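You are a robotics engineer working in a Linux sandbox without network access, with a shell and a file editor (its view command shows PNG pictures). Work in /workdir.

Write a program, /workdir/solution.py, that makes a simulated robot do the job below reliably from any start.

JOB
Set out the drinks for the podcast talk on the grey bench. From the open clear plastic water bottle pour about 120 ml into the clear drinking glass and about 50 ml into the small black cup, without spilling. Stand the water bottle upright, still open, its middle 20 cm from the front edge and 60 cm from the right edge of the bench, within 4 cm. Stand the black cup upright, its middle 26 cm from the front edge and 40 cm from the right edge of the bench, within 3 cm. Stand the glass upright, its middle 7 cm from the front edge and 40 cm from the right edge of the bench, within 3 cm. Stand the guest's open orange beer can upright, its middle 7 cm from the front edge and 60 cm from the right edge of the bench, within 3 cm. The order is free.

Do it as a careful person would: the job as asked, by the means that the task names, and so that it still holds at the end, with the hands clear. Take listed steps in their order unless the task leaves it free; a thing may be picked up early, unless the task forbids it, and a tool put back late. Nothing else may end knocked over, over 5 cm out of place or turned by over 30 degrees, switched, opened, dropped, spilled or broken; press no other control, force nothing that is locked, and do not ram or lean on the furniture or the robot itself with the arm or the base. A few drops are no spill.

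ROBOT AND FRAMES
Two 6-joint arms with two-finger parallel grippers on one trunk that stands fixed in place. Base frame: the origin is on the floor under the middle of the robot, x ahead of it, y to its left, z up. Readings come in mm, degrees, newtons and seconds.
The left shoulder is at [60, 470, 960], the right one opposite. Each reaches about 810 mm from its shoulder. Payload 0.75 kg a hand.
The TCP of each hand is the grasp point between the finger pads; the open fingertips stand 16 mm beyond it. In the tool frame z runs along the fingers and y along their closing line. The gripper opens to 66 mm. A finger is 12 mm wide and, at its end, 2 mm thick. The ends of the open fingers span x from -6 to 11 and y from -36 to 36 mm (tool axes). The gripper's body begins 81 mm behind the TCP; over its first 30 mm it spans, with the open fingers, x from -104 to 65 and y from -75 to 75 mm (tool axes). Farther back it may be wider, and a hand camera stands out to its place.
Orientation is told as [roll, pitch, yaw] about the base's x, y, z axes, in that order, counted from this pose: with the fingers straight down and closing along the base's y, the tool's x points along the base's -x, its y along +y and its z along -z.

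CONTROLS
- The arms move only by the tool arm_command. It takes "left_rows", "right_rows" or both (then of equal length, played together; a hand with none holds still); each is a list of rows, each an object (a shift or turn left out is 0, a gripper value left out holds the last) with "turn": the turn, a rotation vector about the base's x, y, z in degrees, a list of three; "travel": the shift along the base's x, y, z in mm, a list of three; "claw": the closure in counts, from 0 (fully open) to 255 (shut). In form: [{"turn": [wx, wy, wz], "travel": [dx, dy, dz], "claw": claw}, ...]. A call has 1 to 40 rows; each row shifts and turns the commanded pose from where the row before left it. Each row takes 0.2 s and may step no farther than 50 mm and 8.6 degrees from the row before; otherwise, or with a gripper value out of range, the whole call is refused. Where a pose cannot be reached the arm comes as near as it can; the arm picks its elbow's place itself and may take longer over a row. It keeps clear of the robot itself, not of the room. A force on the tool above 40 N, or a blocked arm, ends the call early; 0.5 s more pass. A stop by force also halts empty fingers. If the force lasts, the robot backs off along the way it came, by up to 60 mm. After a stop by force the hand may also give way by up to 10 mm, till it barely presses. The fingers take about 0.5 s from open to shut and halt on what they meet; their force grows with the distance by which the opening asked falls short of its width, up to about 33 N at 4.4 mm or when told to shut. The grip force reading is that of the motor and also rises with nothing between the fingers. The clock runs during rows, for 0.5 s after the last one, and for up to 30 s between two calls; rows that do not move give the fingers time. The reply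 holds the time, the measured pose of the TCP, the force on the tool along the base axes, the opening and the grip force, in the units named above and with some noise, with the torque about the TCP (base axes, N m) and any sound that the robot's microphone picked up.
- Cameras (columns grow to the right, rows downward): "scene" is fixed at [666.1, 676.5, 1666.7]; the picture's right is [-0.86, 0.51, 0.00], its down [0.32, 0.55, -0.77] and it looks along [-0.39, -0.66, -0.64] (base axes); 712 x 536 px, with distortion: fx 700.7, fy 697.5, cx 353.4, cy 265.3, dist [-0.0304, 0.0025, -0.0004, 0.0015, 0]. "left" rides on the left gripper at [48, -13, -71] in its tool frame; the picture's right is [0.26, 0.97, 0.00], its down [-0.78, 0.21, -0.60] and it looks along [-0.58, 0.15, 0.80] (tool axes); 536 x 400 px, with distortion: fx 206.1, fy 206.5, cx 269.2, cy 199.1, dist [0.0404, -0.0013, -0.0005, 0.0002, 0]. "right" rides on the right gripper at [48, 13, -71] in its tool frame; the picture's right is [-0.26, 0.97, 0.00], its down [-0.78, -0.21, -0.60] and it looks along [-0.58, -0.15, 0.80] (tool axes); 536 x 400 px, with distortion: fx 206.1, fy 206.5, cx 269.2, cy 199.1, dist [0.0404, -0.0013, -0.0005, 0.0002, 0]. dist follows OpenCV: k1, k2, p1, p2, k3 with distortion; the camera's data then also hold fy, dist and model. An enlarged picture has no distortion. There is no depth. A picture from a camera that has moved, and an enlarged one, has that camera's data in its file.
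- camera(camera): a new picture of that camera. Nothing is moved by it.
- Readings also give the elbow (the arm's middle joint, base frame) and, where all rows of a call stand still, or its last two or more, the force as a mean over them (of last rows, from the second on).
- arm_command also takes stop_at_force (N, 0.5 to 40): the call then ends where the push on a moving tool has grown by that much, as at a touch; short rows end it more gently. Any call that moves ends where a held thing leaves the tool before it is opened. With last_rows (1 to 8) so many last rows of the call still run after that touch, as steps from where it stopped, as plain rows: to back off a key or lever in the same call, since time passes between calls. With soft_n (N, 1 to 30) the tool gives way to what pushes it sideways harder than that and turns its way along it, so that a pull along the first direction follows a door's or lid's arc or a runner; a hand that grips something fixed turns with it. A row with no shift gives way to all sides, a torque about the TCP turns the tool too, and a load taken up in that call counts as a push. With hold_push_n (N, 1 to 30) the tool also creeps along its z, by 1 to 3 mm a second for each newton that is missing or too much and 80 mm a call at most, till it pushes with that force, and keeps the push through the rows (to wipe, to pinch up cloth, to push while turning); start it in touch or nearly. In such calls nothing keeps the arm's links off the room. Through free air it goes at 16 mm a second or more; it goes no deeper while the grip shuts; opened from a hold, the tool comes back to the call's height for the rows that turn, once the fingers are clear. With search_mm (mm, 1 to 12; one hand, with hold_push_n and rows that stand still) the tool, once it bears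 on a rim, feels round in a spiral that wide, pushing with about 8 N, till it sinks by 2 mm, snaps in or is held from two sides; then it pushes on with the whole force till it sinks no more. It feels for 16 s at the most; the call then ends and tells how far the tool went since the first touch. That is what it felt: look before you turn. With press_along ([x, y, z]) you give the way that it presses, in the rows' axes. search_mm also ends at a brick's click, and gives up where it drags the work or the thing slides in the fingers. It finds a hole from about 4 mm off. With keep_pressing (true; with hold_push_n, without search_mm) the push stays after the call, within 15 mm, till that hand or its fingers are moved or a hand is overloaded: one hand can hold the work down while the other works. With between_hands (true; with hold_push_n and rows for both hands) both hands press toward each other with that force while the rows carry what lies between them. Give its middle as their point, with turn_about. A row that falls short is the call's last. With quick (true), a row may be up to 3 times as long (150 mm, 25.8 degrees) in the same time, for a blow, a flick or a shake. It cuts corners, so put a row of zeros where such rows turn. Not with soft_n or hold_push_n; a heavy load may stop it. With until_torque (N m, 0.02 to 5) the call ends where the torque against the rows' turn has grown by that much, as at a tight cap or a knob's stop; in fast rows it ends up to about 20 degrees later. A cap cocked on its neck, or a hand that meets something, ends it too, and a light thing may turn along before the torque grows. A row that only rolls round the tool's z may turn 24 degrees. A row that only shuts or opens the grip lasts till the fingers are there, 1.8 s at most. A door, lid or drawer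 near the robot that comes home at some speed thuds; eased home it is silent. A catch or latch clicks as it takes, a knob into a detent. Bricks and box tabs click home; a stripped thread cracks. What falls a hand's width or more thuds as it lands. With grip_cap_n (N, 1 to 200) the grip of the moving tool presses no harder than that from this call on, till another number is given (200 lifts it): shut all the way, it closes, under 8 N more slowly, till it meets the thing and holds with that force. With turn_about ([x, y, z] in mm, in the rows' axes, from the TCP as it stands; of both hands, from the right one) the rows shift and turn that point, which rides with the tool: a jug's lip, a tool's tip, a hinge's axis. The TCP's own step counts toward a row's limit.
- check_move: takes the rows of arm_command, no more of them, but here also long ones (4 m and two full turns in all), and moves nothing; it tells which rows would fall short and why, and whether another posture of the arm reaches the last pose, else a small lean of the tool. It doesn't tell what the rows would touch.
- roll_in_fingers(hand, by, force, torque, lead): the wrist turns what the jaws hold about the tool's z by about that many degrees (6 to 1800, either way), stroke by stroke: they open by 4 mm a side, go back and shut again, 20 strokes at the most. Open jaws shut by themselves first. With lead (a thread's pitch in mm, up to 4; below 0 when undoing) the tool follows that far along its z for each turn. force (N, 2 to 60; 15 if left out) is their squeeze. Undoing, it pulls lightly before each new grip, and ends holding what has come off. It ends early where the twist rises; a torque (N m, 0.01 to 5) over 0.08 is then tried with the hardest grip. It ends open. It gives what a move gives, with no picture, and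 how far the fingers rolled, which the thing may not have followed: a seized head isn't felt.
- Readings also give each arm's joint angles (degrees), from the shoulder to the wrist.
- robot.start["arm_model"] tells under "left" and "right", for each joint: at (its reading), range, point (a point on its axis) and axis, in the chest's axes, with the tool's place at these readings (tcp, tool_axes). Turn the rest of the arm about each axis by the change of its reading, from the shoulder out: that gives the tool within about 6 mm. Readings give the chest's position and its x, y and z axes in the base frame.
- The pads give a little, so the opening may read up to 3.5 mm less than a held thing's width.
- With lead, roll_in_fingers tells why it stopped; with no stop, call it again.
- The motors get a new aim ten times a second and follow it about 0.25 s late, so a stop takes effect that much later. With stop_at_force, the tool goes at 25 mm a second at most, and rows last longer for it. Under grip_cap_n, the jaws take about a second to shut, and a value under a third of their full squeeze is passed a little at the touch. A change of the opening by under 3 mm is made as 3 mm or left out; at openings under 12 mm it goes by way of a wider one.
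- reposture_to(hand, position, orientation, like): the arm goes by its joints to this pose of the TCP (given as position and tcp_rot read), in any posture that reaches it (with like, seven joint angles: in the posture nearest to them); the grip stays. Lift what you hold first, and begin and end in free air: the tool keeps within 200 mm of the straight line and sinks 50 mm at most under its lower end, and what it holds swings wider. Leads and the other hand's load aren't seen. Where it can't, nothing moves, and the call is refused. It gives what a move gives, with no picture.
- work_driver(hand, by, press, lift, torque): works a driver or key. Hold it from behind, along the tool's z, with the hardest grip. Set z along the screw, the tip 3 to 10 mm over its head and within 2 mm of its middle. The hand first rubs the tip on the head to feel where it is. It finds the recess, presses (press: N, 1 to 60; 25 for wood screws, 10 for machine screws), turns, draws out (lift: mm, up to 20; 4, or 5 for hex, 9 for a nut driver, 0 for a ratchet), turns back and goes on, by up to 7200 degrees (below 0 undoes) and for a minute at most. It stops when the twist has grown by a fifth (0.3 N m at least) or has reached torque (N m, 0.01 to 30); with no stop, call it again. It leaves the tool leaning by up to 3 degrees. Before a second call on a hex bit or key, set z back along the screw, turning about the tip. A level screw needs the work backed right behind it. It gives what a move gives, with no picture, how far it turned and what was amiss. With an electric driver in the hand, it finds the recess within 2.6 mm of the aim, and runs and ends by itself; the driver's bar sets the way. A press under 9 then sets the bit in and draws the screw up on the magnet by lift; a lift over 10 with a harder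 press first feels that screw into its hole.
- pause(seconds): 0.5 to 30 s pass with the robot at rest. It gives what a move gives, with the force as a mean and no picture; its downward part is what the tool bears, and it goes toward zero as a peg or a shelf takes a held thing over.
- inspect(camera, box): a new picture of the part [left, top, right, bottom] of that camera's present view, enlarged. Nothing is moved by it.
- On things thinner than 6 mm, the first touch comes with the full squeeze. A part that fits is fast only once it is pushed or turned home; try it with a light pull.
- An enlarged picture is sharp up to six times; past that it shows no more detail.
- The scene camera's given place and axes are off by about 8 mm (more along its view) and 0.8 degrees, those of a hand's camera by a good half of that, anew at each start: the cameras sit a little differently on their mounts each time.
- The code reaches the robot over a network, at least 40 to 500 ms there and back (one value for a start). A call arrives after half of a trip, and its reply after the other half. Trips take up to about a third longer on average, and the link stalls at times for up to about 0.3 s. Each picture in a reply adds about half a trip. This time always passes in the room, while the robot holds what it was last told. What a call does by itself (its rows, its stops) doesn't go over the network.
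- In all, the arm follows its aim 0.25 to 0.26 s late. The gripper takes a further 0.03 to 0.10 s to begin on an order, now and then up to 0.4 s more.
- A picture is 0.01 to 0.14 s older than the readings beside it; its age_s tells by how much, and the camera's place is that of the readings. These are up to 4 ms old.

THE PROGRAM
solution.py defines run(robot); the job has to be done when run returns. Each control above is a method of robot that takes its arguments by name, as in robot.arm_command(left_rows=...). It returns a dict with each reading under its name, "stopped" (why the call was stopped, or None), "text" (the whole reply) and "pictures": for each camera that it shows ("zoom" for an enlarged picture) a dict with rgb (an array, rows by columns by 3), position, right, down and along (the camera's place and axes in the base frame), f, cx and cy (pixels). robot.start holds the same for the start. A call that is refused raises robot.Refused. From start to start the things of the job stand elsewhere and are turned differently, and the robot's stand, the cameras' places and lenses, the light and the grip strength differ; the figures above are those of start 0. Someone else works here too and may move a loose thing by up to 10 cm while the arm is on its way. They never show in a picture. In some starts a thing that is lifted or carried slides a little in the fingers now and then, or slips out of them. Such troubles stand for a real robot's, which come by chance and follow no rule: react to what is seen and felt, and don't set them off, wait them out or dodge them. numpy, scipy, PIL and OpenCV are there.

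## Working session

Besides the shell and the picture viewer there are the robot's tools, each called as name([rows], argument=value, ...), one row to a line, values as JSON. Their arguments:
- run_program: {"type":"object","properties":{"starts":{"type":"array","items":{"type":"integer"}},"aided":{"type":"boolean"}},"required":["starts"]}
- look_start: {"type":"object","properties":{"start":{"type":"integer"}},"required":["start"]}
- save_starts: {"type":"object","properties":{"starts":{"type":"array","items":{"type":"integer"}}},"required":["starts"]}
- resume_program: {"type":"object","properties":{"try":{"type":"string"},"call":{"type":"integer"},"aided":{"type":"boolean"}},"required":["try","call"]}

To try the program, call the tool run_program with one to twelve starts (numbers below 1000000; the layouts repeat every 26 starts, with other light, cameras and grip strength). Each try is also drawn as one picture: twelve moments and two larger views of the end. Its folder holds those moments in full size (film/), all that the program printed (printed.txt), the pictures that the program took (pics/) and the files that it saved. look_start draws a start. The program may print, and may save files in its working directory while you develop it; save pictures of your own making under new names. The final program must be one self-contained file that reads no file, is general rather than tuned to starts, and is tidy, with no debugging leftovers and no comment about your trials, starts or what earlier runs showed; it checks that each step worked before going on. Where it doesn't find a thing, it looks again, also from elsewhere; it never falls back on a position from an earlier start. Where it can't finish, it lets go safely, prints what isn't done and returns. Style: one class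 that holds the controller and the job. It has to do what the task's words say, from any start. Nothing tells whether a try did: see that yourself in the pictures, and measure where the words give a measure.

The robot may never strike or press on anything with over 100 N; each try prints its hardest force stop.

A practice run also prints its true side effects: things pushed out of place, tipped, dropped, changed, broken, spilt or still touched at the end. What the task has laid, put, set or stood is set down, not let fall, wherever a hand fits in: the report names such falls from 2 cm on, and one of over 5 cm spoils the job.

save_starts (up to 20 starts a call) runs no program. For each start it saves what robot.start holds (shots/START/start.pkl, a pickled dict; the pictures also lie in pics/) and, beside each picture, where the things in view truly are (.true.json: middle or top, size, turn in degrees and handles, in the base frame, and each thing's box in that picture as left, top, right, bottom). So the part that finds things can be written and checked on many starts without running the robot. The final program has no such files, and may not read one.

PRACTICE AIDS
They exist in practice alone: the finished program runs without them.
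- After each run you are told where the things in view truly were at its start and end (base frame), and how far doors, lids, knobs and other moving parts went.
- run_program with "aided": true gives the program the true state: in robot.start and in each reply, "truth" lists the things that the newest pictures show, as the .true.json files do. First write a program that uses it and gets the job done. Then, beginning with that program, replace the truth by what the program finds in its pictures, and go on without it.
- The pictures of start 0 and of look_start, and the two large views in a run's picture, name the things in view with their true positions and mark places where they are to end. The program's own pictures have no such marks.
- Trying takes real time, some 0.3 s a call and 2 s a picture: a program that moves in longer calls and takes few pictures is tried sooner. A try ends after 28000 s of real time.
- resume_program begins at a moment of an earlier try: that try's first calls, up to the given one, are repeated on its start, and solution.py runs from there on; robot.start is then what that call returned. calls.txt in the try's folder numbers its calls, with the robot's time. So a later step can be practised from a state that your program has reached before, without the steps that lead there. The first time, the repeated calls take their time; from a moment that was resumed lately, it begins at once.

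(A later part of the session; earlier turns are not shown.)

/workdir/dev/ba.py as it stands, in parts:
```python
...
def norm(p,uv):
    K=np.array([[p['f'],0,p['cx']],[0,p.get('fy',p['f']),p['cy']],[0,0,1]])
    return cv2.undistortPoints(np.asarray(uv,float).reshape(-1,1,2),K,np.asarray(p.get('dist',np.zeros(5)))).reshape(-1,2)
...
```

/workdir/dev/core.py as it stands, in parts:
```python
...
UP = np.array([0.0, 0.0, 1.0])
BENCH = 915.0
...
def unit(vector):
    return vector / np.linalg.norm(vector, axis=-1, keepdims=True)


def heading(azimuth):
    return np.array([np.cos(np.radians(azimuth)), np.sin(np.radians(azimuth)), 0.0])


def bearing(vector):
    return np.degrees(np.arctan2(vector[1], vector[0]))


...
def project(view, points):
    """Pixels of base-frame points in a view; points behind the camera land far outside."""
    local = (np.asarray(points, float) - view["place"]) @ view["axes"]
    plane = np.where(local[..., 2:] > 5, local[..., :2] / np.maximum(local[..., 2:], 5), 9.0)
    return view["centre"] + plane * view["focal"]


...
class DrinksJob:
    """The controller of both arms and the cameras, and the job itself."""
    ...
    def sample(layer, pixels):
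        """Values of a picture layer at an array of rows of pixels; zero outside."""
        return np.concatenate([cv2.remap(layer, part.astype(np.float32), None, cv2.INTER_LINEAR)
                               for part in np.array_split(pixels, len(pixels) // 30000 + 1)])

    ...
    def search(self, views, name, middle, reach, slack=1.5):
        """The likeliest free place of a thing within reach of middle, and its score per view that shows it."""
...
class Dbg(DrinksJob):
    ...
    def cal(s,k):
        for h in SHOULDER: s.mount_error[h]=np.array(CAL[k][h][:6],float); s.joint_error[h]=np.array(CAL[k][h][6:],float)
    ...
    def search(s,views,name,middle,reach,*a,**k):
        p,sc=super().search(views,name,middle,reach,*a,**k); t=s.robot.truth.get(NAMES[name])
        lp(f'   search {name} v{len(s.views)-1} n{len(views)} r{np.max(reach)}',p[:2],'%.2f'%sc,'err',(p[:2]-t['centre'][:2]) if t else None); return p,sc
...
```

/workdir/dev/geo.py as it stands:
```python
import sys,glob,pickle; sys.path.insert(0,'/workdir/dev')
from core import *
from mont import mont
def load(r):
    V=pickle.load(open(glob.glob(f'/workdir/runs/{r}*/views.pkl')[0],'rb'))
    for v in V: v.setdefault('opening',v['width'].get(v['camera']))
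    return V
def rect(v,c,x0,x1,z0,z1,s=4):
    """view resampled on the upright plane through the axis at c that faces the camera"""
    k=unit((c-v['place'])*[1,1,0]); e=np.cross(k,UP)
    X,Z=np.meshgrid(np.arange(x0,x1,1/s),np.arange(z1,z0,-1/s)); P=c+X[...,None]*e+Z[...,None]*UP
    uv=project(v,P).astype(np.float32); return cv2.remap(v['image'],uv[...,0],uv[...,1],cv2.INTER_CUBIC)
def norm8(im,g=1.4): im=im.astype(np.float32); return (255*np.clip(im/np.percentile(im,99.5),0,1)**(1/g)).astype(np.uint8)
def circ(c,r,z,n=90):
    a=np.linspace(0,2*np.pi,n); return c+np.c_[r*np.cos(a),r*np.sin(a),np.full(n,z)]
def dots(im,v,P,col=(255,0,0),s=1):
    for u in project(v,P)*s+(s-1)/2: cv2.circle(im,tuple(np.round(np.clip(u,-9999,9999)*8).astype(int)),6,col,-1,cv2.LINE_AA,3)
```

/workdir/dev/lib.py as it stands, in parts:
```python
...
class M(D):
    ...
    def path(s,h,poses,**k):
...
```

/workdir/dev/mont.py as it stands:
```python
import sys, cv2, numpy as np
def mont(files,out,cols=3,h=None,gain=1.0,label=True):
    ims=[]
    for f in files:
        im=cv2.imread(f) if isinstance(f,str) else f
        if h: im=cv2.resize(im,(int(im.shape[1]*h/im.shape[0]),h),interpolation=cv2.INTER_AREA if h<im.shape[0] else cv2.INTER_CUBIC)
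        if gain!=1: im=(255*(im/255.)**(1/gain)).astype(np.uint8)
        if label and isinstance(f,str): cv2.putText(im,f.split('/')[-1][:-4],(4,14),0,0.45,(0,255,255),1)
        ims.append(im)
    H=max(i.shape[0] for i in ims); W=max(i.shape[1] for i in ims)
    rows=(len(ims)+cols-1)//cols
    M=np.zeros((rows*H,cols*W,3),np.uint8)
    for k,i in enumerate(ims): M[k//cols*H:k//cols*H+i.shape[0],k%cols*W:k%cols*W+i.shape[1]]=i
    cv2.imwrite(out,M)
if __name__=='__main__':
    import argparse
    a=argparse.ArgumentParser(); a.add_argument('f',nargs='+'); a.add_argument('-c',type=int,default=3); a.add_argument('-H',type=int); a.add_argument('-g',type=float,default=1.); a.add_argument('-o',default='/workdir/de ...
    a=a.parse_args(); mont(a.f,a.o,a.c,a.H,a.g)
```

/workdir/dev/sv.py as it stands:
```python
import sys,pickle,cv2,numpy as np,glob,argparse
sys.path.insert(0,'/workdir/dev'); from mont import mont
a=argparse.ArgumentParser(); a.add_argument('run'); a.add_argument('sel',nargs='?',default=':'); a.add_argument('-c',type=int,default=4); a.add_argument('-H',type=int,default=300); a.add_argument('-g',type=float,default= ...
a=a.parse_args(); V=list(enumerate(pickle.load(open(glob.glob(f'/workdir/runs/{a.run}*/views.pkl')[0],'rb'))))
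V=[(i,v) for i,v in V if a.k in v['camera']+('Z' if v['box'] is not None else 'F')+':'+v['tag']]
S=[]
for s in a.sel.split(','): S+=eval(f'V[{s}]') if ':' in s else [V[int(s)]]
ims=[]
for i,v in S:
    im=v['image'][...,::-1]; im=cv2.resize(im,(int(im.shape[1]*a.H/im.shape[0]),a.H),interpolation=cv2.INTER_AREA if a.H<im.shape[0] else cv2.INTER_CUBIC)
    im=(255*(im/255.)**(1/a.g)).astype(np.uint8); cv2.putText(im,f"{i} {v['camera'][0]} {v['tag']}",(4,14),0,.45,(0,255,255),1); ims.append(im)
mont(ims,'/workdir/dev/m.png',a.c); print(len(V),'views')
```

View /workdir/dev/m.png

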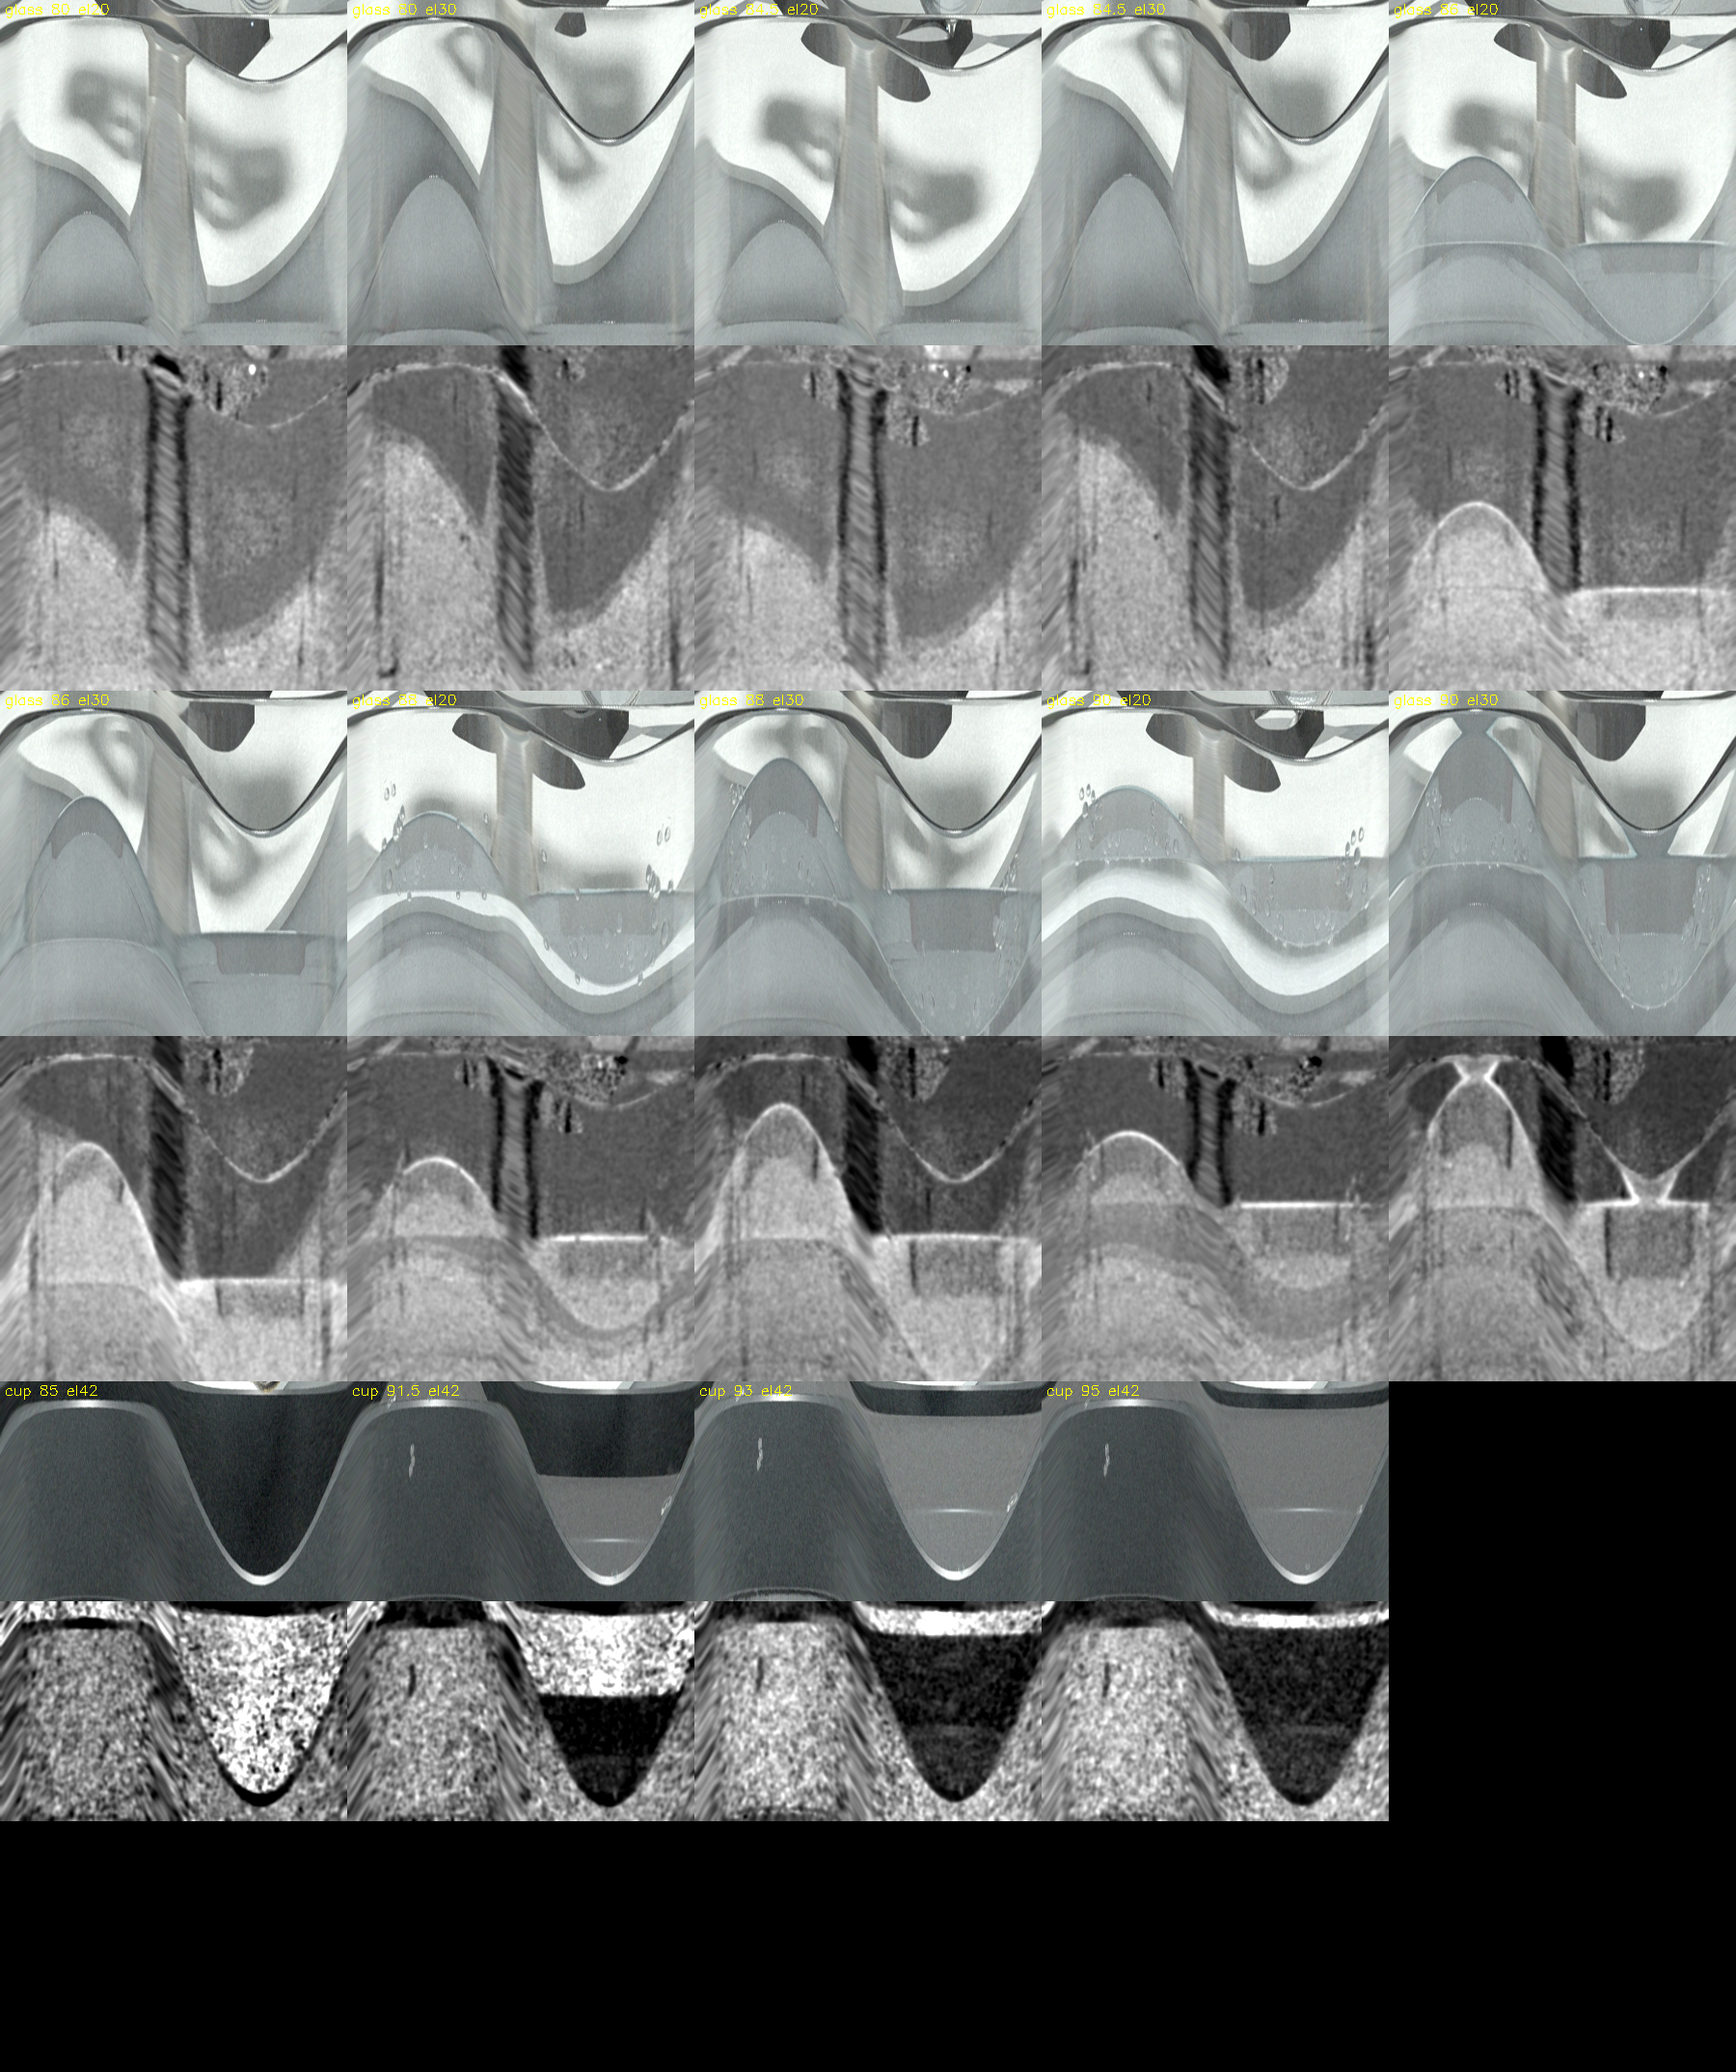

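```bash
cd /workdir && cat > dev/lv.py <<'EOF'
import sys; sys.path.insert(0,'/workdir/dev')
from geo import *
class R0: start={}
J=DrinksJob(R0()); J.corner=np.array([290,-600,915.])
V=load('018'); J.joint_error,J.mount_error=[pickle.load(open('/workdir/runs/018_start10/cal.pkl','rb'))[k] for k in('je','me')]
BORE={'glass':[(12.5,32.3),(92,36)],'cup':[(3,27),(50,29.4)]}
TINT={'glass':[-1,0,1],'cup':[.4,.3,.3]}
def steps(v,name,p):
    (h0,r0),(h1,r1)=BORE[name]; h=np.arange(h0-2,h1,.25); r=np.interp(h,[h0,h1],[r0,r1])
    ring=np.array([heading(bearing(p-v['place'])+a) for a in range(-50,51)])
    P=p+r[:,None,None]*ring+h[:,None,None]*UP
    T=J.sample(np.log(v['image'].astype(np.float32)+4)@np.float32(TINT[name]),project(v,P))
    T=cv2.blur(T,(9,1)); S=cv2.filter2D(T,-1,np.r_[np.ones(6),0,-np.ones(6)][:,None]/6,borderType=cv2.BORDER_REPLICATE)
    if name=='cup':
        top=P+(v['place']-P)*((BENCH+h1-P[...,2])/(v['place'][2]-P[...,2]))[...,None]
        S[(np.linalg.norm((top-p)[...,:2],axis=-1)>r1-3.5)&(((top-p)@ring[50])<0)]=np.nan
    S[np.isfinite(S).sum(1)<30]=0
    return h,np.nanpercentile(S,35,axis=1)
for v in V:
    if ' el' in v['tag'] or ('flow' in v['tag'] and v['camera']=='left' and v['box'] is not None):
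        n=v['tag'].split()[0]; p0=np.array({'glass':[366,-200,915.],'cup':[548,-209,915.]}[n]); p,s=J.search([v],n,p0,24,slack=.4)
        h,S=steps(v,n,p); S[h>h[-1]-3]=0; k=S.argmax(); el=np.degrees(np.arcsin(unit(v['place']-p-UP*30)[2])); (h0,r0),(h1,r1)=BORE[n]; r=np.interp(h[k],[h0,h1],[r0,r1])
        print('%-18s el%2.0f  h %.2f  step %.3f second %.3f  ml %.0f'%(v['tag'],el,h[k],S[k],S[np.abs(h-h[k])>3].max(),np.pi*(h[k]-h0)*(r*r+r*r0+r0*r0)/3000))
EOF
python3 dev/lv.py
```

```text
glass flow 80      el31  h 40.50  step 0.004 second 0.004  ml 96
glass 80 el20      el23  h 24.25  step 0.005 second 0.004  ml 39
glass 80 el30      el30  h 13.25  step 0.004 second 0.002  ml 2
glass 80 el42      el42  h 11.00  step 0.004 second 0.004  ml -5
glass flow 84.5    el42  h 45.00  step 0.006 second 0.004  ml 112
glass 84.5 el20    el21  h 13.00  step 0.005 second 0.005  ml 2
glass 84.5 el30    el30  h 23.75  step 0.004 second 0.004  ml 37
glass 84.5 el42    el42  h 22.25  step 0.005 second 0.005  ml 32
glass flow 86      el42  h 27.00  step 0.021 second 0.005  ml 49
glass 86 el20      el21  h 33.75  step 0.070 second 0.015  ml 72
glass 86 el30      el30  h 33.50  step 0.051 second 0.013  ml 71
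glass 86 el42      el42  h 34.75  step 0.009 second 0.006  ml 75
glass flow 88      el42  h 43.75  step 0.018 second 0.005  ml 107
glass 88 el20      el21  h 44.75  step 0.072 second 0.016  ml 111
glass 88 el30      el30  h 45.00  step 0.078 second 0.016  ml 112
glass 88 el42      el42  h 45.50  step 0.045 second 0.009  ml 113
glass flow 90      el43  h 54.50  step 0.088 second 0.011  ml 146
glass 90 el20      el21  h 53.25  step 0.093 second 0.012  ml 142
glass 90 el30      el30  h 54.25  step 0.040 second 0.018  ml 145
glass 90 el42      el42  h 54.25  step 0.083 second 0.009  ml 145
cup flow 85        el39  h 11.00  step 0.026 second 0.022  ml 19
cup 85 el32        el26  h 1.00  step 0.000 second 0.000  ml -5
cup 85 el42        el38  h 21.25  step 0.022 second 0.017  ml 43
cup flow 91.5      el39  h 21.25  step 0.699 second 0.167  ml 43
cup 91.5 el32      el26  h 29.50  step 1.111 second 0.000  ml 64
cup 91.5 el42      el38  h 29.25  step 1.021 second 0.182  ml 63
cup flow 93        el39  h 40.75  step 0.867 second 0.113  ml 93
cup 93 el32        el26  h 44.50  step 0.913 second 0.215  ml 103
cup 93 el42        el39  h 45.00  step 0.841 second 0.114  ml 104
cup flow 95        el39  h 46.75  step 0.140 second 0.109  ml 109
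cup 95 el32        el26  h 46.75  step 0.847 second 0.106  ml 109
cup 95 el42        el38  h 46.75  step 0.751 second 0.109  ml 109
```

```bash
cd /workdir && python3 dev/sv.py 018 : -k 'rightF' -c 4 -H 330 && cp dev/m.png dev/m0.png && python3 dev/sv.py 023 -6: -k right -c 3 -H 330
```

```text
13 viewsusage: sv.py [-h] [-c C] [-H H] [-g G] [-k K] run [sel]
sv.py: error: unrecognized arguments: -6:
```

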